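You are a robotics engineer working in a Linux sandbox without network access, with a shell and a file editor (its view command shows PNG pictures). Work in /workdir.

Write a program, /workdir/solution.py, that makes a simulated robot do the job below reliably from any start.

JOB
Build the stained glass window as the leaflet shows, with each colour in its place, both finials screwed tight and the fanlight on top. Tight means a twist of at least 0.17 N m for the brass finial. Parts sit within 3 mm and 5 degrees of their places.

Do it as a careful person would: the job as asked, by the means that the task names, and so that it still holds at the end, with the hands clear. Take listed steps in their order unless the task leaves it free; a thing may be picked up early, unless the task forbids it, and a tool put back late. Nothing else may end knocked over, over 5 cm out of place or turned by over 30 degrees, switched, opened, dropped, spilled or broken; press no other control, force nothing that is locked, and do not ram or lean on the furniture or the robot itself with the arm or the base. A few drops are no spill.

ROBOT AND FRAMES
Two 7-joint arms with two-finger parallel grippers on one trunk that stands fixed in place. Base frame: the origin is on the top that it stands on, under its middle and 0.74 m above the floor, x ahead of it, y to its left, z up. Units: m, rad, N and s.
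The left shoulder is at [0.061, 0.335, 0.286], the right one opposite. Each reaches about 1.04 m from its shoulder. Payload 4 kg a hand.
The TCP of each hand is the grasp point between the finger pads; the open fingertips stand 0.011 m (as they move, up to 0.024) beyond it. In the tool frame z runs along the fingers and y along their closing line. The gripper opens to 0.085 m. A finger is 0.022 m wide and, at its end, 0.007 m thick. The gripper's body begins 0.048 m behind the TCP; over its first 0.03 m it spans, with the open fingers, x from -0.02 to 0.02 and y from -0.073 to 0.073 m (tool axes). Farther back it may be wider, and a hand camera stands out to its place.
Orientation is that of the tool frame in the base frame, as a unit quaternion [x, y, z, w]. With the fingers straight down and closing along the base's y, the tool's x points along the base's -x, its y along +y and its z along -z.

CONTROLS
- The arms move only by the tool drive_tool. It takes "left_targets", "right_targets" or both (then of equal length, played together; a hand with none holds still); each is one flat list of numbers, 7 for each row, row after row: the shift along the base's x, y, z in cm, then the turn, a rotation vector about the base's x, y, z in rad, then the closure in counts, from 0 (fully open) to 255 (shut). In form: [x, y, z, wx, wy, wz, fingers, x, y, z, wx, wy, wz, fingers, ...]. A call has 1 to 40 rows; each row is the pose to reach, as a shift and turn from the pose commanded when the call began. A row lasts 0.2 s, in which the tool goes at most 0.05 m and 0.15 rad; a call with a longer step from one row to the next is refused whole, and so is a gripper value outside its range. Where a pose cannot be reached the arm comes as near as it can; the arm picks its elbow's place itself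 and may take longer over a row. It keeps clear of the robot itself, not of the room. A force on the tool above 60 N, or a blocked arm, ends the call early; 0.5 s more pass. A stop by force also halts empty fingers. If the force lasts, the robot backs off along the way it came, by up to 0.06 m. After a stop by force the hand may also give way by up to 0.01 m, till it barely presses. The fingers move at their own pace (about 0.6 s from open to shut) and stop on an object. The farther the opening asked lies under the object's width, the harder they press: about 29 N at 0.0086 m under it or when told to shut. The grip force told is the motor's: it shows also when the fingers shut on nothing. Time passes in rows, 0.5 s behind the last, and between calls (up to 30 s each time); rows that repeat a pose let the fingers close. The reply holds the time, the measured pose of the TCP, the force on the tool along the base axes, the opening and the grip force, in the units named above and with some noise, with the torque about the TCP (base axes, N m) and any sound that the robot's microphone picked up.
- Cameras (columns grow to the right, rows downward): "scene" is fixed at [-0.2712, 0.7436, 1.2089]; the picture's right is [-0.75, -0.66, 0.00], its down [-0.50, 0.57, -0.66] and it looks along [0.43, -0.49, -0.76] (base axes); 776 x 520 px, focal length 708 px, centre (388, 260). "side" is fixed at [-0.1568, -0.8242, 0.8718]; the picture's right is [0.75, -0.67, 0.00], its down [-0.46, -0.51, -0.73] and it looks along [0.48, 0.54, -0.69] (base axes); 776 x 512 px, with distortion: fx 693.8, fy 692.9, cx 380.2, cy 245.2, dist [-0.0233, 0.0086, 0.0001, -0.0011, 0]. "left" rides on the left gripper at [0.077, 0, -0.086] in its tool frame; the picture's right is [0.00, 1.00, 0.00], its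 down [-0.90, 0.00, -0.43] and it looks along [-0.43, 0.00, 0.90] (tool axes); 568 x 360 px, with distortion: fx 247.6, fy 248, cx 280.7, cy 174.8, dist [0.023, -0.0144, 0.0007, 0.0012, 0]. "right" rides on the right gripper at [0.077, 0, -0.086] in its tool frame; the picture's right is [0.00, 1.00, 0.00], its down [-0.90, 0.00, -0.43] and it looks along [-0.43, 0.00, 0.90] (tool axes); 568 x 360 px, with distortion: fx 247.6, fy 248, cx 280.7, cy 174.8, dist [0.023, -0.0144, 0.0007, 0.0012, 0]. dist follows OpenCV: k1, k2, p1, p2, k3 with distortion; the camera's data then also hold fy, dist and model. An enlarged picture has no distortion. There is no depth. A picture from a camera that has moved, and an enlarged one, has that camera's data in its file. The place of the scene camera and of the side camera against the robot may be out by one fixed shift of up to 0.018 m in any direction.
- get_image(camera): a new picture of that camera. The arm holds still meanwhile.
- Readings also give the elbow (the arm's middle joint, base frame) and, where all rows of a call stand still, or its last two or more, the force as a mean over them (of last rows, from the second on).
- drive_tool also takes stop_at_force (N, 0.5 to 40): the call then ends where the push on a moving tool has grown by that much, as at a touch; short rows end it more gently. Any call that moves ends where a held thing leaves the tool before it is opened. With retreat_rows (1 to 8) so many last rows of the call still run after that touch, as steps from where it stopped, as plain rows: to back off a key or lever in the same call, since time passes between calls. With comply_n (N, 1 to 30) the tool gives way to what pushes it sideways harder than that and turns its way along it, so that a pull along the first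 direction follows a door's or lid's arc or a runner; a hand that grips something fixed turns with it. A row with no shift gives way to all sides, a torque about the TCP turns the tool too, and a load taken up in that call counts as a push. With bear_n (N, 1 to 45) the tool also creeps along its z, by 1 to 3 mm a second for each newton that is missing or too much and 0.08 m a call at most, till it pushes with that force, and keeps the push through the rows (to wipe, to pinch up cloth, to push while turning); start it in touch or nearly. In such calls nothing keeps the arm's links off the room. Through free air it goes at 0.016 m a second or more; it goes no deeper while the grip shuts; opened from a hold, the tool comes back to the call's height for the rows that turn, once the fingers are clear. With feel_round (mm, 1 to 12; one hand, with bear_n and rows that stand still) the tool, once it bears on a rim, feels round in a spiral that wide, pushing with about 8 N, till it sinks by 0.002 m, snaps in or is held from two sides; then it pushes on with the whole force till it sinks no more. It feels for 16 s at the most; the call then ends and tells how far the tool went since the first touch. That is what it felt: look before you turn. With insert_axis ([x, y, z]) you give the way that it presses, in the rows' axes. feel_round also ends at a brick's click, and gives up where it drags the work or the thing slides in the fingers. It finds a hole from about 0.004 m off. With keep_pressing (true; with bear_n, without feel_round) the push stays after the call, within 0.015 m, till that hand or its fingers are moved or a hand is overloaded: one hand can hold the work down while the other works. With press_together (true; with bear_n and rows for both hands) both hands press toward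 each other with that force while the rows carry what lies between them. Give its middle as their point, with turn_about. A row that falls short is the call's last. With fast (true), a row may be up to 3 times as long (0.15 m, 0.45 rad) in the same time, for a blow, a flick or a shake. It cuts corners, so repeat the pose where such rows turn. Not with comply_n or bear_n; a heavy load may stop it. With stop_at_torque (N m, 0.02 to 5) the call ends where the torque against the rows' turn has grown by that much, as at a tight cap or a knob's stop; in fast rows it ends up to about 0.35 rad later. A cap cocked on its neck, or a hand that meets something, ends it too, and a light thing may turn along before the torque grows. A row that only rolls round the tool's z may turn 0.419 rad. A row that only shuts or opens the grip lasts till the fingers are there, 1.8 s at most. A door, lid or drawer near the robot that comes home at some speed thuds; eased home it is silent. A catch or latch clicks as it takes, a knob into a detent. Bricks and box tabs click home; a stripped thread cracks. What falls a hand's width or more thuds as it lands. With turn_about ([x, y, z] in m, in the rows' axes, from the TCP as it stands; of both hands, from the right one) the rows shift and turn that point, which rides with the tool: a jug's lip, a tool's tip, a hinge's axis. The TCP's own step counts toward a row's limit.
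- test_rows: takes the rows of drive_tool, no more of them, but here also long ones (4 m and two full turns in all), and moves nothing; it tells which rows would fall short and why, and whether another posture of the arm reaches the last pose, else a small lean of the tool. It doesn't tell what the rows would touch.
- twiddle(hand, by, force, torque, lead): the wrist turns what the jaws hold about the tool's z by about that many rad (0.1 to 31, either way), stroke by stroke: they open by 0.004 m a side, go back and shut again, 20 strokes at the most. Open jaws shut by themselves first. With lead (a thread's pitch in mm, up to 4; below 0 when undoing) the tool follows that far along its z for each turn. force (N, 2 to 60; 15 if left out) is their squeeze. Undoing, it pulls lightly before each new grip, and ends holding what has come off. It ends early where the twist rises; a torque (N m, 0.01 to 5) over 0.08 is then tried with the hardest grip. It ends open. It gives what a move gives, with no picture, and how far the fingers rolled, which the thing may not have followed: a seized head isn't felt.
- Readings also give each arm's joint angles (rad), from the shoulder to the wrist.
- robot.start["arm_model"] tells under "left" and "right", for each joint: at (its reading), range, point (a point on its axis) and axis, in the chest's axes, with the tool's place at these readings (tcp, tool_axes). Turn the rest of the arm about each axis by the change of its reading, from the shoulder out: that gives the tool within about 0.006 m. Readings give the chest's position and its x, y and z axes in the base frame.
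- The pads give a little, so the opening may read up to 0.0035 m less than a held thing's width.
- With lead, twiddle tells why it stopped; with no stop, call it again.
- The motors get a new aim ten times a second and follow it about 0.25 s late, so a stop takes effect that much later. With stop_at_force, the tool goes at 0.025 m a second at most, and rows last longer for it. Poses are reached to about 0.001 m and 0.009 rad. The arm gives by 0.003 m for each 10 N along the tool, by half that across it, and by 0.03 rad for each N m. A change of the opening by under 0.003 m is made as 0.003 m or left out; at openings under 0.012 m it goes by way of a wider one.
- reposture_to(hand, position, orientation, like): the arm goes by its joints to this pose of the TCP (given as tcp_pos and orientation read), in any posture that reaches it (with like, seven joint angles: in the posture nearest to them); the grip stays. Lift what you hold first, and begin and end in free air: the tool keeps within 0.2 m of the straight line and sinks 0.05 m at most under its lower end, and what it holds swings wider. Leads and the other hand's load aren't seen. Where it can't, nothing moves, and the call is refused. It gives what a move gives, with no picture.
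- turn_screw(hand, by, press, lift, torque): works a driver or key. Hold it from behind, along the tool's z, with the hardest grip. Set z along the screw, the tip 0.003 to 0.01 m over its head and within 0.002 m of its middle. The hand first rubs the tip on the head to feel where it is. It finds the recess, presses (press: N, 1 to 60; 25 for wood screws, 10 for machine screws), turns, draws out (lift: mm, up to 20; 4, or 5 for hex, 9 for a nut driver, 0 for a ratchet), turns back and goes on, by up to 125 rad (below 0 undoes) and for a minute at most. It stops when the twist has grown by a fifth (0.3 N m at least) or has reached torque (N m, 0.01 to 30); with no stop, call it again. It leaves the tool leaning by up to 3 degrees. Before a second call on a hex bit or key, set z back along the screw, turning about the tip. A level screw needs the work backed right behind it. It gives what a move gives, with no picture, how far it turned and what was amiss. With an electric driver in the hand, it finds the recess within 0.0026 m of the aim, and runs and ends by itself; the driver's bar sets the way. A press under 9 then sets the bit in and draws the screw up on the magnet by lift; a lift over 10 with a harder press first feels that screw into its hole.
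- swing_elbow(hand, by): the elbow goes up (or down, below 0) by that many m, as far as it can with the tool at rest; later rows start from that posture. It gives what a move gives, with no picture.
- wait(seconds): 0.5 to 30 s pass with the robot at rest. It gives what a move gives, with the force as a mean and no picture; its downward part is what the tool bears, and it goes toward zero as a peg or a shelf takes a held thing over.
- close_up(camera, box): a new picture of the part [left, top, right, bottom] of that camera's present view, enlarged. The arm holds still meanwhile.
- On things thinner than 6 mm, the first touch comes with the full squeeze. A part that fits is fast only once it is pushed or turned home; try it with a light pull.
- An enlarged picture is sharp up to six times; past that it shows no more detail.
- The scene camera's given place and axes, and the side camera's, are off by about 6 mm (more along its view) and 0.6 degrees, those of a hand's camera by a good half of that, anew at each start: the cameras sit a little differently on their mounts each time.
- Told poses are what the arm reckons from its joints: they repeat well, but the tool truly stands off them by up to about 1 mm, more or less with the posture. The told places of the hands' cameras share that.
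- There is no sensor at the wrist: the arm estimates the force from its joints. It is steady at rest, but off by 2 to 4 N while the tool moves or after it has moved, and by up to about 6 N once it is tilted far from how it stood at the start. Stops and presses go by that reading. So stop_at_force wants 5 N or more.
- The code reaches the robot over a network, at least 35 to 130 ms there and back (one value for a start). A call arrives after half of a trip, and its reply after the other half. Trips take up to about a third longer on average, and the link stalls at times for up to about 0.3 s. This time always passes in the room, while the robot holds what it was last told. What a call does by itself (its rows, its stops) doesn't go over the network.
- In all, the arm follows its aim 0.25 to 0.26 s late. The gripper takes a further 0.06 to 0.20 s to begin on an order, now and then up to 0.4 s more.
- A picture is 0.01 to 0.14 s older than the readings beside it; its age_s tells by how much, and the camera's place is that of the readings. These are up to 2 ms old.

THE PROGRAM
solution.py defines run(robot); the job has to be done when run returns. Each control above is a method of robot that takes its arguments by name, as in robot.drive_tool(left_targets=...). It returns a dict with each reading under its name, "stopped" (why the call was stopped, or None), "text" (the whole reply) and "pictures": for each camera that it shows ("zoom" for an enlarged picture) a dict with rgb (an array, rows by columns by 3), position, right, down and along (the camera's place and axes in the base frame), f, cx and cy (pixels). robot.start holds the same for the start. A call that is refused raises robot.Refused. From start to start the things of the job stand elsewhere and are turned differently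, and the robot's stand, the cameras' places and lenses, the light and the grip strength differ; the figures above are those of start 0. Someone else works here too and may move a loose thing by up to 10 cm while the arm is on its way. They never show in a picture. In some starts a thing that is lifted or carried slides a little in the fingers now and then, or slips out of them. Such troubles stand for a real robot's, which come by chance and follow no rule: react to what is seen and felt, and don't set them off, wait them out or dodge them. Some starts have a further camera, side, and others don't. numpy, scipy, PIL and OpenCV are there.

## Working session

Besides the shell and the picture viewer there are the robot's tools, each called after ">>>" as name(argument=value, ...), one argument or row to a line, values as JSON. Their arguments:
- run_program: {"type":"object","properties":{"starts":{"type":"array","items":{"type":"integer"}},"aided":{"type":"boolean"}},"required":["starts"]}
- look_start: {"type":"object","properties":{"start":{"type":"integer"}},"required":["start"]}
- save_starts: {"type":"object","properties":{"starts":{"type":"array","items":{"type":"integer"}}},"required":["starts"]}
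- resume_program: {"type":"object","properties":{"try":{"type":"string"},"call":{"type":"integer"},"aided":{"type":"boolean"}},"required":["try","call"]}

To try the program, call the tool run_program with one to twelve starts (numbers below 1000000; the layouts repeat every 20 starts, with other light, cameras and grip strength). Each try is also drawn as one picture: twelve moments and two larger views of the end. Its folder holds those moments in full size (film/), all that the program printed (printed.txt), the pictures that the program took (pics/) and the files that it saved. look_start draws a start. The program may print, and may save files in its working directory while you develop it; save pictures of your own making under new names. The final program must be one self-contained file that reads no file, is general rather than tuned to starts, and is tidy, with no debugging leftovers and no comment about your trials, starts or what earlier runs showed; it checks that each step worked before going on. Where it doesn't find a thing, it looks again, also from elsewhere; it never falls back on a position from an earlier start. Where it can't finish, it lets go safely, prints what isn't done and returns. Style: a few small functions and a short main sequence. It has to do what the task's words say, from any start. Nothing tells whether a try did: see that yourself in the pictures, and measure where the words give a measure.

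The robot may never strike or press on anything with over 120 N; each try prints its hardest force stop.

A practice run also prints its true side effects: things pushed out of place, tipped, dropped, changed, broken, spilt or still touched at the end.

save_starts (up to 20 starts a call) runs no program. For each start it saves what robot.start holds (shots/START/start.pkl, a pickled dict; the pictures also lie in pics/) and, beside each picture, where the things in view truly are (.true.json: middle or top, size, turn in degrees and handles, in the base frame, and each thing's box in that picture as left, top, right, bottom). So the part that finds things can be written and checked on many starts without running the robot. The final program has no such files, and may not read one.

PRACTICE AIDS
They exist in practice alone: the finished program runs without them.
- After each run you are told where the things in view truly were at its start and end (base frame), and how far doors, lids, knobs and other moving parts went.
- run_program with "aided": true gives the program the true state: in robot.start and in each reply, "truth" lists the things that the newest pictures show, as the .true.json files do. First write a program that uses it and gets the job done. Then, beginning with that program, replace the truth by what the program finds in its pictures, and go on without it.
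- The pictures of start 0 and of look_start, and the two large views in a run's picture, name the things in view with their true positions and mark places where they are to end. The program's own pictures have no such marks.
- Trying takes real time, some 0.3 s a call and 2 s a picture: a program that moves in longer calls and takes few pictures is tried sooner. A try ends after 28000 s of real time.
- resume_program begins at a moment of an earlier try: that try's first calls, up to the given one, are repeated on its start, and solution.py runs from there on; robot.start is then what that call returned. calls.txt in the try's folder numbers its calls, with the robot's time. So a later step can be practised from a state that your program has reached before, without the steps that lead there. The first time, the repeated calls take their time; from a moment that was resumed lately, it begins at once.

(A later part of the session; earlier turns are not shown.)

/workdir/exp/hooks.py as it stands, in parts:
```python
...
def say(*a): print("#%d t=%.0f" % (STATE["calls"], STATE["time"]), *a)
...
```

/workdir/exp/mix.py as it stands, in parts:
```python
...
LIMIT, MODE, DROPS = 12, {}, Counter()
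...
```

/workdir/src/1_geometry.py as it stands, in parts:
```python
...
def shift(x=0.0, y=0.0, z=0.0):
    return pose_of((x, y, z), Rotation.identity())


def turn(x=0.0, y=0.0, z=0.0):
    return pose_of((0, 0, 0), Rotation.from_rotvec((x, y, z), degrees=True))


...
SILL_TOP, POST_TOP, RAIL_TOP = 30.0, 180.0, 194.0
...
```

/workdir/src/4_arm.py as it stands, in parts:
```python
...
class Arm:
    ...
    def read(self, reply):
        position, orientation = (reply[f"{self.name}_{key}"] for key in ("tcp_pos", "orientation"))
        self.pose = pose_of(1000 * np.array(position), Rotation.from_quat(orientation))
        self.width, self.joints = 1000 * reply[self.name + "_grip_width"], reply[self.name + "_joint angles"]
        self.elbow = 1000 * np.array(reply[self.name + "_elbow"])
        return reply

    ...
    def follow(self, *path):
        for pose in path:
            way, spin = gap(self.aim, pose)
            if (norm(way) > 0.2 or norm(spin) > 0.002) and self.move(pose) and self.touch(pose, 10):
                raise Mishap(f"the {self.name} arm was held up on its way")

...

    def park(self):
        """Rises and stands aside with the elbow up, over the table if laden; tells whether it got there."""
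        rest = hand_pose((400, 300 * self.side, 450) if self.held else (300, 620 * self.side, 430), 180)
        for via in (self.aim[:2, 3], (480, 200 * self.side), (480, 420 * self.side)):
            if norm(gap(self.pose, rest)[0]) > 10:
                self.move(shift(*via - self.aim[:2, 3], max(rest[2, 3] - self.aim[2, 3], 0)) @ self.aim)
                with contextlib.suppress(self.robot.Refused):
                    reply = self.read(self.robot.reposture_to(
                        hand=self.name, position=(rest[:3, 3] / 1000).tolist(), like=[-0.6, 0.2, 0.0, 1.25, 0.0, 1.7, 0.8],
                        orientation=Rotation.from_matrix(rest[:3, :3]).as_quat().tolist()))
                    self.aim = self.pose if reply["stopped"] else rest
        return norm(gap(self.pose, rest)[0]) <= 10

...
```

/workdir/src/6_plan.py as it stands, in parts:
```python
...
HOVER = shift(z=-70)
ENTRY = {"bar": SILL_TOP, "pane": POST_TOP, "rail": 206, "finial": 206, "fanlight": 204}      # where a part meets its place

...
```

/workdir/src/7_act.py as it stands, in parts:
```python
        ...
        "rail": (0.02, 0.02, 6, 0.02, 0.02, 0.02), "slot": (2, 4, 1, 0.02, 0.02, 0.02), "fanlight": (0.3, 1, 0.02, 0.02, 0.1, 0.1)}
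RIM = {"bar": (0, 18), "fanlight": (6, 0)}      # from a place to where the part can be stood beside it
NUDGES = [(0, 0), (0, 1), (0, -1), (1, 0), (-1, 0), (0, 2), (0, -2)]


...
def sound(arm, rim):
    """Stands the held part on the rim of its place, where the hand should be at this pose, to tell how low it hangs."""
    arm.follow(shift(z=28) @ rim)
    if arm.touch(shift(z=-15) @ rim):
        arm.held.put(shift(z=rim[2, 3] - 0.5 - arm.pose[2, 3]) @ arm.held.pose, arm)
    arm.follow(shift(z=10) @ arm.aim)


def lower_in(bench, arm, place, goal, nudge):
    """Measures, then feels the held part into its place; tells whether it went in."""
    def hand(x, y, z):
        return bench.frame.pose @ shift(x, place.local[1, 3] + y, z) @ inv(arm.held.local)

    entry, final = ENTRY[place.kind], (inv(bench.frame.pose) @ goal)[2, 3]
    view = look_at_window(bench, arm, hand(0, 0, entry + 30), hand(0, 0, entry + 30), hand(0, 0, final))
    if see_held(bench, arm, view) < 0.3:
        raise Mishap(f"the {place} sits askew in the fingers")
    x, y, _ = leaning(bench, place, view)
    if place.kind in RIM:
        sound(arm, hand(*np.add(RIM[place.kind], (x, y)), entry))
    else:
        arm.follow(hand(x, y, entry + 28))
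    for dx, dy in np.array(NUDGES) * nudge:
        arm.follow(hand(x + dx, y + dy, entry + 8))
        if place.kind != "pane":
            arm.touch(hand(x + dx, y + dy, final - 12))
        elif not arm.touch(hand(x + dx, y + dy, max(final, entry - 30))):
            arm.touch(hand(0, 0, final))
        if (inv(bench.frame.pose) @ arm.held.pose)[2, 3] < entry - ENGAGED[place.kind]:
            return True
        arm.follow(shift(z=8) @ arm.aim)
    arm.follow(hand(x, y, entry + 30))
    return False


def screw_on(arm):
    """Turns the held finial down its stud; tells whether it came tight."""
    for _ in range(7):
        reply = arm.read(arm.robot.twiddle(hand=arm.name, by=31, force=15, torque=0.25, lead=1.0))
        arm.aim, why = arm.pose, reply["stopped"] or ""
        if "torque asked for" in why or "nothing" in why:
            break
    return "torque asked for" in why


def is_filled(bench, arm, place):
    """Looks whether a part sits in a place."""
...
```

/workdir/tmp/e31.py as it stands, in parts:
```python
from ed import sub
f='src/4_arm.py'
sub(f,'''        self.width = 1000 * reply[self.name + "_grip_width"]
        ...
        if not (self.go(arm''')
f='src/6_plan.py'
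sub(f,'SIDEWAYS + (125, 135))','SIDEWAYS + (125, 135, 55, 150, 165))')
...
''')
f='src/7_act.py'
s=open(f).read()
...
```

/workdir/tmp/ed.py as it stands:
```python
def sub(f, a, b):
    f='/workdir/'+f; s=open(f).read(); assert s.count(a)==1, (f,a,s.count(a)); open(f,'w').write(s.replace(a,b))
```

>>> run_program(
  starts=[0,38],
)

```text
start 0: the program ran to its end; ended at 1429 s after 662 calls; force stops 0; side effects: none; picture: runs/026_start0/film.png
truly, at the start (base frame, m): orosi window frame middle [0.391, 0.028, 0.103], turned -90.0 degrees; grooved bar middle [0.39, 0.37, 0.102], turned -90.0 degrees; grooved bar middle [0.39, 0.31, 0.102], turned -90.0 degrees; grooved bar middle [0.39, 0.25, 0.102], turned -90.0 degrees; red pane middle [0.405, -0.42, 0.033], turned -90.0 degrees; blue pane middle [0.405, -0.5, 0.033], turned -90.0 degrees; blue pane middle [0.48, -0.5, 0.033], turned -90.0 degrees; red pane middle [0.48, -0.34, 0.033], turned -90.0 degrees; yellow pane middle [0.33, -0.34, 0.033], turned -90.0 degrees; green pane middle [0.255, -0.42, 0.033], turned -90.0 degrees; green pane middle [0.33, -0.42, 0.033], turned -90.0 degrees; yellow pane middle [0.48, -0.42, 0.033], turned -90.0 degrees; blue pane middle [0.405, -0.34, 0.033], turned -90.0 degrees; red pane middle [0.255, -0.34, 0.033], turned -90.0 degrees; red pane middle [0.33, -0.5, 0.033], turned -90.0 degrees; blue pane middle [0.254, -0.5, 0.033], turned -90.0 degrees
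truly, at the end (base frame, m): orosi window frame middle [0.387, 0.029, 0.103], turned -91.0 degrees; grooved bar middle [0.388, 0.09, 0.099], turned -91.0 degrees; grooved bar middle [0.388, 0.029, 0.099], turned -91.0 degrees; grooved bar middle [0.387, -0.032, 0.099], turned -91.0 degrees; red pane middle [0.405, -0.42, 0.033], turned -90.0 degrees; blue pane middle [0.405, -0.5, 0.033], turned -90.0 degrees; blue pane middle [0.48, -0.5, 0.033], turned -90.0 degrees; red pane middle [0.48, -0.34, 0.033], turned -90.0 degrees; yellow pane middle [0.33, -0.34, 0.033], turned -90.0 degrees; green pane middle [0.254, -0.42, 0.033], turned -90.0 degrees; green pane middle [0.33, -0.42, 0.033], turned -90.0 degrees; yellow pane middle [0.48, -0.42, 0.033], turned -90.0 degrees; blue pane middle [0.405, -0.34, 0.033], turned -90.0 degrees; red pane middle [0.254, -0.34, 0.033], turned -90.0 degrees; red pane middle [0.386, -0.063, 0.055], turned -90.0 degrees; blue pane middle [0.387, -0.001, 0.055], turned -91.0 degrees

start 38: the program ran to its end; ended at 2225 s after 1380 calls; force stops 0; side effects: none; picture: runs/026_start38/film.png
truly, at the start (base frame, m): orosi window frame middle [0.394, 0.025, 0.103], turned -87.0 degrees; grooved bar middle [0.39, 0.37, 0.102], turned -90.0 degrees; grooved bar middle [0.39, 0.31, 0.102], turned -90.0 degrees; grooved bar middle [0.39, 0.25, 0.102], turned -90.0 degrees; red pane middle [0.405, -0.42, 0.033], turned -90.0 degrees; blue pane middle [0.405, -0.5, 0.033], turned -90.0 degrees; blue pane middle [0.48, -0.5, 0.033], turned -90.0 degrees; red pane middle [0.48, -0.34, 0.033], turned -90.0 degrees; yellow pane middle [0.33, -0.34, 0.033], turned -90.0 degrees; green pane middle [0.255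, -0.42, 0.033], turned -90.0 degrees; green pane middle [0.33, -0.42, 0.033], turned -90.0 degrees; yellow pane middle [0.48, -0.42, 0.033], turned -90.0 degrees; blue pane middle [0.405, -0.34, 0.033], turned -90.0 degrees; red pane middle [0.255, -0.34, 0.033], turned -90.0 degrees; red pane middle [0.33, -0.5, 0.033], turned -90.0 degrees; blue pane middle [0.254, -0.5, 0.033], turned -90.0 degrees
truly, at the end (base frame, m): orosi window frame middle [0.392, 0.046, 0.103], turned -87.0 degrees; grooved bar middle [0.39, 0.107, 0.1], turned -87.0 degrees; grooved bar middle [0.393, 0.046, 0.099], turned -87.0 degrees; grooved bar middle [0.396, -0.014, 0.099], turned -87.0 degrees; red pane middle [0.405, -0.42, 0.033], turned -90.0 degrees; blue pane middle [0.405, -0.5, 0.033], turned -90.0 degrees; blue pane middle [0.48, -0.5, 0.033], turned -90.0 degrees; red pane middle [0.397, -0.044, 0.055], turned -87.0 degrees; yellow pane middle [0.33, -0.34, 0.033], turned -90.0 degrees; green pane middle [0.255, -0.42, 0.033], turned -90.0 degrees; green pane middle [0.33, -0.42, 0.033], turned -90.0 degrees; yellow pane middle [0.48, -0.42, 0.033], turned -90.0 degrees; blue pane middle [0.405, -0.34, 0.033], turned -90.0 degrees; red pane middle [0.255, -0.34, 0.033], turned -90.0 degrees; red pane middle [0.33, -0.5, 0.033], turned -90.0 degrees; blue pane middle [0.394, 0.016, 0.055], turned -87.0 degrees
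```

```bash
cd /workdir; grep -E "TRY|FELT|STEPS|TW |sounded|   in |^[a-zT]" runs/026_start0/printed.txt | sed 's/^#[0-9]* t=[0-9]* *//; s/  */ /g' | cut -c1-330 | head -70
```

```text
sounded [0. 0. 0.53]
TRY bar (np.float64(3.3000000000000003), np.float64(0.0)) touch at [ 1.46 -0.36 21.7 ]
FELT 4s [ 0.89 1.22 -0.38] w 18.0 stopped in row 2 (left hand): it sank and bears again, or is held from two sides; the commanded pose is now the measured one ["left joints allow a turn about the tool's z of: [3.142, -4.712]", 'the left tool went since the first touch: [-0.0004, -0.0015, -0.0217]', 'stopped in row 2 (left hand):
TRY bar (np.float64(-2.4000000000000004), np.float64(2.4000000000000004)) touch at [-3.38 2.42 23.5 ]
FELT 8s [ 0.49 -0.18 -0.89] w 18.0 stopped in row 2 (left hand): it sank and bears again, or is held from two sides; the commanded pose is now the measured one ["left joints allow a turn about the tool's z of: [3.142, -4.712]", 'the left tool went since the first touch: [0.0037, -0.0032, -0.0242]', 'stopped in row 2 (left hand):
TRY bar (np.float64(0.0), np.float64(-3.75)) touch at [ 0.18 -2.14 4. ]
in [ 0.35 -2.67 3.7 ]
sounded [-0. -0.01 1.93]
TRY bar (np.float64(2.7), np.float64(2.7)) touch at [ 2.81 3.75 23.3 ]
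FELT 17s [ 3.17 2.41 22.3 ] w 18.0 None ["left joints allow a turn about the tool's z of: [3.316, -4.887]", 'the left tool went since the first touch: [-0.0002, 0.0001, -0.0012]']
TRY bar (np.float64(-3.75), np.float64(0.0)) touch at [-6.09 1.39 22.3 ]
FELT 17s [-4. 1.25 21.1 ] w 18.0 None ["left joints allow a turn about the tool's z of: [3.316, -4.887]", 'the left tool went since the first touch: [0.0002, 0.0009, -0.0012]']
TRY bar (np.float64(1.7999999999999998), np.float64(-3.3000000000000003)) touch at [-0.33 -1.68 0.71]
in [-0.37 -1.92 -0.6 ]
sounded [-0. -0. 0.64]
TRY bar (np.float64(3.3000000000000003), np.float64(0.0)) touch at [ 3.69 0.72 23.2 ]
FELT 17s [ 4.66 -0.25 22.2 ] w 18.0 None ["left joints allow a turn about the tool's z of: [3.316, -5.236]", 'the left tool went since the first touch: [-0.0004, 0.0005, -0.0013]']
TRY bar (np.float64(-2.4000000000000004), np.float64(2.4000000000000004)) touch at [-4.11 4.81 21.91]
FELT 17s [-2.91 3.65 20.61] w 18.0 None ["left joints allow a turn about the tool's z of: [3.316, -5.236]", 'the left tool went since the first touch: [-0.0011, 0.0004, -0.0013]']
TRY bar (np.float64(0.0), np.float64(-3.75)) touch at [-3.43 -2.02 20.21]
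FELT 12s [ 0.43 -1.41 1.83] w 18.0 stopped in row 2 (left hand): it sank and bears again, or is held from two sides; the commanded pose is now the measured one ["left joints allow a turn about the tool's z of: [3.316, -5.061]", 'the left tool went since the first touch: [0.0044, -0.0001, -0.0186]', 'stopped in row 2 (left hand):
in [ 0.53 -1.78 1.73]
TRY pane (np.float64(3.6), np.float64(3.6)) touch at [ 3.58 3.66 149.68]
FELT 18s [-0.98 -1.2 69.58] w 6.0 None ["right joints allow a turn about the tool's z of: [1.92, -6.283]", 'the right tool went since the first touch: [-0.0047, -0.0051, -0.08]']
TRY pane (np.float64(-5.0), np.float64(0.0)) touch at [ -4.22 0.85 149.58]
FELT 17s [ -5.07 1.29 149.28] w 6.0 None ["right joints allow a turn about the tool's z of: [0.698, -6.283]", 'the right tool went since the first touch: [-0.0008, 0.0015, 0.0]']
TRY pane (np.float64(2.4), np.float64(-4.4)) touch at [ 2.02 -4.45 149.08]
FELT 11s [ 0.19 -0.46 68.79] w 6.0 None ["right joints allow a turn about the tool's z of: [1.92, -6.283]", 'the right tool went since the first touch: [-0.0019, 0.0026, -0.0803]']
in [-0.32 -0.36 49.79]
TRY pane (np.float64(4.4), np.float64(0.0)) touch at [ 5.42 -1.33 149.94]
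FELT 17s [ 6.33 -0.21 149.84] w 6.0 None ["right joints allow a turn about the tool's z of: [4.887, -2.094]", 'the right tool went since the first touch: [0.0003, 0.0008, 0.0]']
TRY pane (np.float64(-3.2), np.float64(3.2)) touch at [ -3.41 1.16 126.05]
TRY pane (np.float64(0.0), np.float64(-5.0)) touch at [ -1.02 -5.59 126.25]
in [-0.48 -3.23 41.54]
TRY rail (np.float64(1.8), np.float64(1.8)) touch at [ 1.96 1.08 15.44]
FELT 5s [0.33 1.24 1.34] w 24.0 stopped in row 2 (left hand): it sank and bears again, or is held from two sides; the commanded pose is now the measured one ["left joints allow a turn about the tool's z of: [3.316, -4.887]", 'the left tool went since the first touch: [-0.0018, 0.0003, -0.0139]', 'stopped in row 2 (left hand): it
TRY rail (np.float64(-2.5), np.float64(0.0)) touch at [-2.15 -0.45 26.14]
FELT 5s [-0.31 0.91 8.58] w 24.0 stopped in row 2 (left hand): it sank and bears again, or is held from two sides; the commanded pose is now the measured one ["left joints allow a turn about the tool's z of: [3.316, -4.887]", 'the left tool went since the first touch: [0.0018, 0.0008, -0.0179]', 'stopped in row 2 (left hand): it
TRY rail (np.float64(1.2), np.float64(-2.2)) touch at [ 1.35 -3.39 25.93]
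FELT 7s [1.88 0.43 0.91] w 24.0 stopped in row 2 (left hand): it sank and bears again, or is held from two sides; the commanded pose is now the measured one ["left joints allow a turn about the tool's z of: [3.316, -4.887]", 'the left tool went since the first touch: [0.0004, 0.0046, -0.0251]', 'stopped in row 2 (left hand): it 
in [1.88 0.13 0.91]
sounded [ 0. -0. 0.01]
TRY finial (np.float64(2.2), np.float64(0.0)) touch at [ 2.3 -0.45 10.1 ]
FELT 5s [0.09 1.51 5.11] w 24.8 stopped in row 2 (left hand): it sank and bears again, or is held from two sides; the commanded pose is now the measured one ["left joints allow a turn about the tool's z of: [3.142, -4.363]", 'the left tool went since the first touch: [-0.002, 0.0021, -0.0051]', 'stopped in row 2 (left hand): it 
TRY finial (np.float64(-1.6), np.float64(1.6)) touch at [-0.18 1.99 5.1 ]
TRY finial (np.float64(0.0), np.float64(-2.5)) touch at [-1.1 -3.21 10.5 ]
FELT 10s [-3.75 2.06 5.01] w 24.8 stopped in row 2 (left hand): it sank and bears again, or is held from two sides; the commanded pose is now the measured one ["left joints allow a turn about the tool's z of: [3.142, -4.363]", 'the left tool went since the first touch: [-0.0023, 0.0056, -0.0055]', 'stopped in row 2 (left hand): 
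in [-3.71 1.92 4.91]
STEPS free -0.000:-0.16 -0.006:-0.34 -0.013:-0.30 -0.033:-0.33 -0.075:-0.15 -0.044:0.04 -0.007:0.08
STEPS undo 0.001:0.05 -0.003:-0.19 -0.006:-0.17 -0.013:-0.25 -0.014:-0.19 -0.023:-0.04 -0.031:-0.15 -0.054:-0.16 -0.096:-0.09 -0.143:-0.13 -0.243:0.07 -0.396:0.11 -0.698:-0.09
TW {'by': 6, 'force': 15, 'torque': 0.25, 'lead': 1.0} the twist at the wrist rose to the torque asked for ['left_ft_torque: [-0.06, 0.34, 0.08]', 'right_ft_torque: [-0.12, 0.1, 0.05]', 'fingers rolled: 0.541', 'stopped: the twist at the wrist rose to the torque asked for']
sounded [-0. -0.01 -0.98]
TRY finial (np.float64(1.8), np.float64(1.8)) touch at [ 1.97 1.48 10.19]
FELT 5s [0.08 0.17 4.99] w 24.0 stopped in row 2 (right hand): it sank and bears again, or is held from two sides; the commanded pose is now the measured one ["right joints allow a turn about the tool's z of: [0.524, -6.109]", 'the right tool went since the first touch: [-0.0021, -0.0009, -0.0053]', 'stopped in row 2 (right hand
TRY finial (np.float64(-2.5), np.float64(0.0)) touch at [-2.13 0.08 9.9 ]
FELT 4s [-0.58 0.27 4.7 ] w 24.0 stopped in row 2 (right hand): it sank and bears again, or is held from two sides; the commanded pose is now the measured one ["right joints allow a turn about the tool's z of: [0.524, -6.109]", 'the right tool went since the first touch: [0.0018, 0.0002, -0.0052]', 'stopped in row 2 (right hand)
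TRY finial (np.float64(1.2), np.float64(-2.2)) touch at [ 0.73 -2.45 9.9 ]
FELT 6s [-0.95 0.14 4.69] w 24.0 stopped in row 2 (right hand): it sank and bears again, or is held from two sides; the commanded pose is now the measured one ["right joints allow a turn about the tool's z of: [0.524, -6.109]", 'the right tool went since the first touch: [-0.0021, 0.0024, -0.0051]', 'stopped in row 2 (right hand
in [-0.95 0.14 4.69]
STEPS free 0.000:0.03 -0.006:-0.12 -0.015:-0.04 -0.034:-0.15 -0.076:-0.17 -0.042:0.05 -0.006:0.14
TW {'by': 3, 'force': 15, 'torque': 0.35, 'lead': 1.0} the twist at the wrist rose to the torque asked for ['left_ft_torque: [0.2, 0.3, 0.0]', 'right_ft_torque: [-0.16, -0.09, 0.02]', 'fingers rolled: 0.017', 'stopped: the twist at the wrist rose to the torque asked for']
TW {'by': 3, 'force': 15, 'torque': 0.5, 'lead': 1.0} None ['left_ft_torque: [0.22, 0.3, 0.0]', 'right_ft_torque: [0.21, -0.06, 0.01]', 'fingers rolled: 3.002']
TW {'by': 3, 'force': 15, 'torque': 1.0, 'lead': 1.0} None ['left_ft_torque: [0.21, 0.31, 0.0]', 'right_ft_torque: [-0.27, 0.04, -0.02]', 'fingers rolled: 3.002']
STEPS undo 0.000:-0.01 -0.004:-0.12 -0.007:-0.01 -0.013:-0.14 -0.018:-0.11 -0.027:-0.14 -0.041:-0.11 -0.055:-0.14 -0.099:-0.18 -0.149:-0.12 -0.254:0.19 -0.399:0.06 -0.695:0.11
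TW {'by': 6, 'force': 15, 'torque': 0.25, 'lead': 1.0} the twist at the wrist rose to the torque asked for ['left_ft_torque: [0.2, 0.29, 0.0]', 'right_ft_torque: [-0.13, -0.07, -0.01]', 'fingers rolled: 0.192', 'stopped: the twist at the wrist rose to the torque asked for']
sounded [-0. 0.02 -6.5 ]
TRY fanlight (np.float64(2.2), np.float64(0.0)) touch at [4.18 2.16 9.5 ]
FELT 5s [ 1.91 2.35 -0.71] w 6.0 stopped in row 2 (left hand): it sank and bears again, or is held from two sides; the commanded pose is now the measured one ["left joints allow a turn about the tool's z of: [3.142, -4.014]", 'the left tool went since the first touch: [-0.0023, 0.0014, -0.0102]', 'stopped in row 2 (left hand): i
TRY fanlight (np.float64(-1.6), np.float64(1.6)) touch at [ 0.59 2.89 -0.8 ]
TRY fanlight (np.float64(0.0), np.float64(-2.5)) touch at [ 1.24 -0.26 10.12]
```

```bash
cd /workdir && grep -E "TRY|FELT|STEPS|TW |sounded|   in |^[a-zT]|frame q|survey" runs/026_start38/printed.txt | sed 's/^#[0-9]* t=[0-9]* *//; s/  */ /g; s/np.float64//g; s/stopped in row . (.* hand): //; s/; the commanded.*//; s/\[".* joints allow.*//; s/000000000[0-9]*//g; s/99999999[0-9]*//g; s/\[.left_ft.*fingers/fingers/' | cut -c1-170 | head -110; grep -E "^[a-zT]|frame q" runs/026_start0/printed.txt | cut -c1-90 | tail -22
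```

```text
survey: frame [394.08 25.92 2.71] leaflet [ 517.3 -416.47 -0.07] 19 loose of 19 pic 27
frame q 0.83 moved [ 0.25 -0.06 0. 0.04] pic 31
sounded [-0.01 0.01 8.45]
TRY bar ((3.3), (0.0)) touch at [ 3.98 0.29 23.5 ]
FELT 17s [ 5.58 -0.71 21.91] w 18.1 None 
TRY bar ((-2.4), (2.4)) touch at [-5.37 4.87 21.63]
FELT 17s [-3.49 3.63 19.81] w 18.1 None 
TRY bar ((0.0), (-3.75)) touch at [-1.27 -1.2 0.91]
in [-1.04 -0.97 0.61]
frame q 0.87 moved [-0.25 0.13 -0.02 0.11] pic 32
frame q 0.85 moved [ 0.06 0.03 -0.01 -0.12] pic 36
sounded [-0.03 0.01 5.8 ]
TRY bar ((2.7), (2.7)) touch at [ 3.09 2.01 23.2 ]
FELT 17s [ 5.25 0.77 21.63] w 18.1 None 
TRY bar ((-3.75), (0.0)) touch at [-6.98 4.32 21.64]
FELT 17s [-5.6 2.62 19.71] w 18.1 None 
TRY bar ((1.7), (-3.3)) touch at [-1.02 0.23 -0.88]
in [-1.02 0.13 -4.28]
frame q 0.75 moved [-0.01 0.04 -0.02 0.03] pic 37
frame q 0.82 moved [0.6 0.32 0.06 0.12] pic 41
sounded [-0. 0.01 7.32]
TRY bar ((3.3), (0.0)) touch at [ 3.94 -0.21 23.3 ]
FELT 17s [ 5.39 -2.46 21.21] w 18.1 None 
TRY bar ((-2.4), (2.4)) touch at [-4.06 6.36 21.22]
FELT 17s [-2.08 5.54 19.71] w 18.1 None 
TRY bar ((0.0), (-3.75)) touch at [-1.64 -0.33 -0.87]
in [-1.67 -0.27 -3.47]
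frame q 0.93 moved [-0.47 0.17 -0.01 -0.16] pic 42
frame q 0.77 moved [ 0.04 -0.33 -0.05 -0.04] pic 46
TRY pane ((3.6), (3.6)) touch at [ 3.88 4.07 148.88]
FELT 17s [ 5.98 5.69 148.88] w 6.1 None 
TRY pane ((-5.0), (0.0)) touch at [ -6.23 -0.96 148.8 ]
FELT 17s [ -5.62 -0.62 148.69] w 6.1 None 
TRY pane ((2.4), (-4.4)) touch at [ 1.79 -5.62 148.09]
FELT 14s [ 1.75 -2.21 68.1 ] w 6.1 None 
in [ 1.66 -1.91 50.5 ]
frame q 0.69 moved [ 1.27 -1.22 -0.05 0.24] pic 47
frame q 0.76 moved [-0.3 -0.81 0.02 0.11] pic 51
TRY pane ((4.4), (0.0)) touch at [ 4.98 0.71 149.12]
FELT 17s [ 5.99 2.21 149.03] w 6.1 None 
TRY pane ((-3.2), (3.2)) touch at [ -3.25 2.94 124.52]
TRY pane ((0.0), (-5.0)) touch at [ -0.3 -3.64 125.63]
in [-0.98 -2.05 62.43]
frame q 0.63 moved [ 0.02 0.14 -0.03 0.08] pic 52
frame q 0.77 moved [0.47 0.16 0.03 0.17] pic 56
TRY rail ((1.8), (1.8)) touch at [ 1.49 2.13 25.09]
FELT 5s [-2.1 1.34 13.7 ] w 23.9 it sank and bears again, or is held from two sides
TRY rail ((-2.5), (0.0)) touch at [-2.34 0.44 7.19]
FELT 3s [-1.64 -1.29 -0.42] w 23.9 it sank and bears again, or is held from two sides
TRY rail ((1.2), (-2.2)) touch at [ 1.47 -2.24 24.49]
FELT 8s [-0.28 0.7 -0.89] w 23.9 it sank and bears again, or is held from two sides
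in [-0.32 0.1 -0.99]
frame q 0.74 moved [-0.16 -0. -0.01 -0.1 ] pic 57
frame q 0.91 moved [ 0.2 0.04 -0. -0.02] pic 61
sounded [ 0.01 0. -1.91]
TRY finial ((2.2), (0.0)) touch at [ 2.45 0.22 10.61]
FELT 5s [-1.6 -0.04 5.61] w 24.8 it sank and bears again, or is held from two sides
TRY finial ((-1.6), (1.6)) touch at [-1.7 0.59 5.51]
TRY finial ((0.0), (-2.5)) touch at [ 0.18 -1.71 10.51]
FELT 6s [-1.88 0.84 5.21] w 24.4 it sank and bears again, or is held from two sides
in [-1.88 0.84 5.21]
STEPS free -0.000:0.25 -0.007:0.17 -0.015:-0.02 -0.030:-0.05 -0.075:0.04 -0.044:-0.06 -0.005:0.05
STEPS undo 0.003:0.02 -0.000:-0.02 -0.006:-0.09 -0.008:-0.15 -0.016:-0.14 -0.023:-0.01 -0.034:-0.02 -0.058:-0.28 -0.092:-0.07 -0.142:-0.25 -0.244:-0.01 -0.398:-0.04 -0.69
TW {'by': 6, 'force': 15, 'torque': 0.25, 'lead': 1.0} the twist at the wrist rose to the torque asked for fingers rolled: 0.541', 'stopped: the twist at the wrist rose t
frame q 0.85 moved [-0.72 0.05 -0.02 -0.05] pic 62
frame q 0.87 moved [-0.21 0.44 0.03 -0.01] pic 72
sounded [ 0. 0. -1.33]
TRY finial ((1.8), (1.8)) touch at [2.41 2.03 9.99]
FELT 11s [-0.56 3.23 4.79] w 23.9 it sank and bears again, or is held from two sides
TRY finial ((-2.5), (0.0)) touch at [-2.51 -2.09 9.6 ]
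FELT 12s [-3.14 6.38 4.6 ] w 23.9 it sank and bears again, or is held from two sides
TRY finial ((1.2), (-2.2)) touch at [ 1.31 -3.98 -0.71]
in [ 1.3 -4.08 -0.71]
the finial does not sit in its place
survey: frame [395.71 28.79 2.75] leaflet [ 517.3 -416.47 -0.07] 12 loose of 2 pic 90
frame q 0.48 moved [ 0.13 0. -0.02 -0.11] pic 100
sounded [-0. -0.01 -1.46]
TRY finial ((2.2), (0.0)) touch at [ 3.28 0.31 10.39]
FELT 9s [-0.68 6.59 4.69] w 24.4 it sank and bears again, or is held from two sides
TRY finial ((-1.6), (1.6)) touch at [-1.83 1.33 8.99]
FELT 13s [-3.08 8.58 3.6 ] w 23.9 it sank and bears again, or is held from two sides
TRY finial ((0.0), (-2.5)) touch at [ 0.36 -2.68 -1.31]
in [ 0.51 -2.64 -1.31]
the finial does not sit in its place
survey: frame [392.55 46.86 3. ] leaflet [ 528.48 -412.56 0.32] 12 loose of 2 pic 118
no finial is found within reach
survey: frame [392.36 46.96 2.98] leaflet [ 528.48 -412.56 0.32] 12 loose of 2 pic 136
no finial is found within reach
survey: frame [392.42 46.92 2.97] leaflet [ 528.48 -412.56 0.32] 12 loose of 2 pic 154
no finial is found within reach
survey: frame [392.44 46.79 2.99] leaflet [ 528.48 -412.56 0.32] 12 loose of 2 pic 172
no finial is found within reach
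survey: frame [392.82 46.81 2.91] leaflet [ 528.48 -412.56 0.32] 12 loose of 2 pic 190
no finial is found within reach
survey: frame [392.47 46.91 3. ] leaflet [ 528.48 -412.56 0.32] 12 loose of 2 pic 208
no finial is found within reach
survey: frame [392.45 46.79 3.01] leaflet [ 528.48 -412.56 0.32] 12 loose of 2 pic 226
no finial is found within reach
survey: frame [392.64 46.81 3.17] leaflet [ 528.48 -412.56 0.32] 12 loose of 2 pic 244
no finial is found within reach
survey: frame [392.68 46.93 3.03] leaflet [ 528.48 -412.56 0.32] 12 loose of 2 pic 262
no finial is found within reach
survey: frame [392.46 46.88 2.97] leaflet [ 528.48 -412.56 0.32] 12 loose of 2 pic 280
no finial is found within reach
real 2852
peak MB 284 cpu 511
#118 t=195    frame q 0.74 moved [-0.45  1.   -0.01  0.19] pic 31
#138 t=229    frame q 0.85 moved [-0.29  0.23 -0.02  0.18] pic 32
#163 t=252    frame q 0.85 moved [ 0.15  0.11  0.01 -0.08] pic 36
#183 t=304    frame q 0.83 moved [-0.24  0.03 -0.02  0.  ] pic 37
#206 t=326    frame q 0.93 moved [ 0.11  0.11 -0.02 -0.08] pic 41
#227 t=392    frame q 0.9 moved [ 0.01 -0.01 -0.04 -0.07] pic 42
#254 t=421    frame q 0.78 moved [ 1.46 -0.87 -0.05 -0.  ] pic 46
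#273 t=485    frame q 0.79 moved [-0.13 -0.1  -0.01  0.01] pic 47
#301 t=517    frame q 0.83 moved [-0.47 -0.23  0.01 -0.12] pic 51
#323 t=568    frame q 0.82 moved [ 0.21 -0.25  0.03 -0.04] pic 52
#351 t=599    frame q 0.83 moved [-0.99  0.09  0.    0.29] pic 56
#370 t=634    frame q 0.82 moved [ 0.04 -0.02  0.01  0.  ] pic 57
#405 t=661    frame q 0.82 moved [-0.24  0.49  0.02 -0.05] pic 64
#453 t=938    frame q 0.7 moved [-2.29  0.31 -0.   -0.72] pic 65
#556 t=1024    frame q 0.89 moved [ 0.95 -0.06 -0.03 -0.21] pic 75
#607 t=1351    frame q 0.93 moved [-0.86 -0.13 -0.04  0.03] pic 76
#636 t=1390    frame q 0.92 moved [-0.89  0.12  0.03  0.4 ] pic 80
#656 t=1420    frame q 0.86 moved [-0.18  0.05  0.01  0.05] pic 81
The window is built.
real 1953
peak MB 262 cpu 147
```

```bash
cd /workdir && PYTHONPATH=tmp python3 - <<'EOF'
from ed import sub
sub('src/6_plan.py','"rail": 206, "finial": 206,','"rail": 206, "finial": 204,')
sub('src/7_act.py','''RIM = {"bar": (0, 18), "fanlight": (6, 0)}      # from a place to where the part can be stood beside it
NUDGES = [(0, 0), (0, 1), (0, -1), (1, 0), (-1, 0), (0, 2), (0, -2)]
''','''RIM = {"bar": (0, 18, SILL_TOP), "finial": (0, 20, RAIL_TOP), "fanlight": (6, 0, 204)}      # where a part can be stood beside its place
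NUDGES = [(0, 0), (0, 1), (0, -1), (-1, 0), (1, 0), (-1, 1), (-1, -1), (1, 1), (1, -1), (0, 2), (0, -2)]
''')
sub('src/7_act.py','''    arm.follow(shift(z=10) @ arm.aim)
''','''    arm.follow(shift(z=18) @ arm.aim)
''')
sub('src/7_act.py','''        sound(arm, hand(*np.add(RIM[place.kind], (x, y)), entry))
''','''        across, inward, level = RIM[place.kind]
        sound(arm, hand(x + across, y - np.copysign(inward, place.local[1, 3]), level))
''')
sub('src/7_act.py','''    """Turns the held finial down its stud; tells whether it came tight."""
    for _ in range(7):
        reply = arm.read(arm.robot.twiddle(hand=arm.name, by=31, force=15, torque=0.25, lead=1.0))
        arm.aim, why = arm.pose, reply["stopped"] or ""
        if "torque asked for" in why or "nothing" in why:
            break
    return "torque asked for" in why
''','''    """Turns the held finial down its stud; tells whether it came tight."""
    for _ in range(7):
        why = arm.twiddle(31, TIGHT)
        if "torque asked for" in why:
            arm.twiddle(0.7, TIGHT + 0.1)      # as firm as the pads allow, since the wrist's reading is coarse
            return True
        if "nothing" in why:
            break
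    return False
''')
sub('src/7_act.py','''NUDGES = [''','''TIGHT = 0.25      # N m
NUDGES = [''')
sub('src/4_arm.py','''    def park(self):''','''    def twiddle(self, by, torque):
        """Screws in what is between the fingers; returns why it stopped."""
        reply = self.read(self.robot.twiddle(hand=self.name, by=by, force=15, torque=torque, lead=1.0))
        self.aim = self.pose
        return reply["stopped"] or ""

    def park(self):''')
EOF
cat >> exp/mix.py <<'EOF'
_advance2, NADV = advance, [0]
def advance(bench, place):
    NADV[0] += 1
    what = MODE.get("fool", {}).get(NADV[0])
    if what:
        say("FOOLING", what); print("fooled on purpose")
        for p in ([bench.frame] if what[0] == "frame" else [p for p in bench.loose if p.kind == what[0]]):
            p.local = shift(*what[1:3]) @ p.local @ turn(z=what[3])
    _advance2(bench, place)
EOF
sed -i 's/if name == "twiddle": extra = \[r\["text"\].split("\\n")\[0\], /if name == "twiddle": extra = [l for l in r["text"].split("\\n") if "rolled" in l or "heard" in l] + [/' exp/hooks.py; grep -n '"twiddle"' exp/hooks.py | cut -c1-220; sed -n '/^def lower_in/,/^def is_filled/p' src/7_act.py
```

```text
24:                if name == "twiddle": extra = [l for l in r["text"].split("\n") if "rolled" in l or "heard" in l] + [r[kw["hand"] + "_tcp_pos"].__repr__()]
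def lower_in(bench, arm, place, goal, nudge):
    """Measures, then feels the held part into its place; tells whether it went in."""
    def hand(x, y, z):
        return bench.frame.pose @ shift(x, place.local[1, 3] + y, z) @ inv(arm.held.local)

    entry, final = ENTRY[place.kind], (inv(bench.frame.pose) @ goal)[2, 3]
    view = look_at_window(bench, arm, hand(0, 0, entry + 30), hand(0, 0, entry + 30), hand(0, 0, final))
    if see_held(bench, arm, view) < 0.3:
        raise Mishap(f"the {place} sits askew in the fingers")
    x, y, _ = leaning(bench, place, view)
    if place.kind in RIM:
        across, inward, level = RIM[place.kind]
        sound(arm, hand(x + across, y - np.copysign(inward, place.local[1, 3]), level))
    else:
        arm.follow(hand(x, y, entry + 28))
    for dx, dy in np.array(NUDGES) * nudge:
        arm.follow(hand(x + dx, y + dy, entry + 8))
        if place.kind != "pane":
            arm.touch(hand(x + dx, y + dy, final - 12))
        elif not arm.touch(hand(x + dx, y + dy, max(final, entry - 30))):
            arm.touch(hand(0, 0, final))
        if (inv(bench.frame.pose) @ arm.held.pose)[2, 3] < entry - ENGAGED[place.kind]:
            return True
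        arm.follow(shift(z=8) @ arm.aim)
    arm.follow(hand(x, y, entry + 30))
    return False


def screw_on(arm):
    """Turns the held finial down its stud; tells whether it came tight."""
    for _ in range(7):
        why = arm.twiddle(31, TIGHT)
        if "torque asked for" in why:
            arm.twiddle(0.7, TIGHT + 0.1)      # as firm as the pads allow, since the wrist's reading is coarse
            return True
        if "nothing" in why:
            break
    return False


def is_filled(bench, arm, place):
```

```bash
cd /workdir && ls && cat mk && wc -l src/*.py
```

```text
__pycache__
ba.py
dev.py
exp
geo.py
m1.py
m2.py
mk
mont.py
old
pics
pr
py
runs
see.py
shots
sm
solution.py
src
start0
tmp
vlog.py
#!/bin/bash
# mk 'MODES dict'
cd /workdir; (cat src/*.py exp/hooks.py exp/mix.py; echo "MODES = ${1:-dict()}") > solution.py; python3 -m py_compile solution.py
  120 src/1_geometry.py
  183 src/2_vision.py
  229 src/3_search.py
  154 src/4_arm.py
  144 src/5_bench.py
  146 src/6_plan.py
  264 src/7_act.py
 1240 total
```

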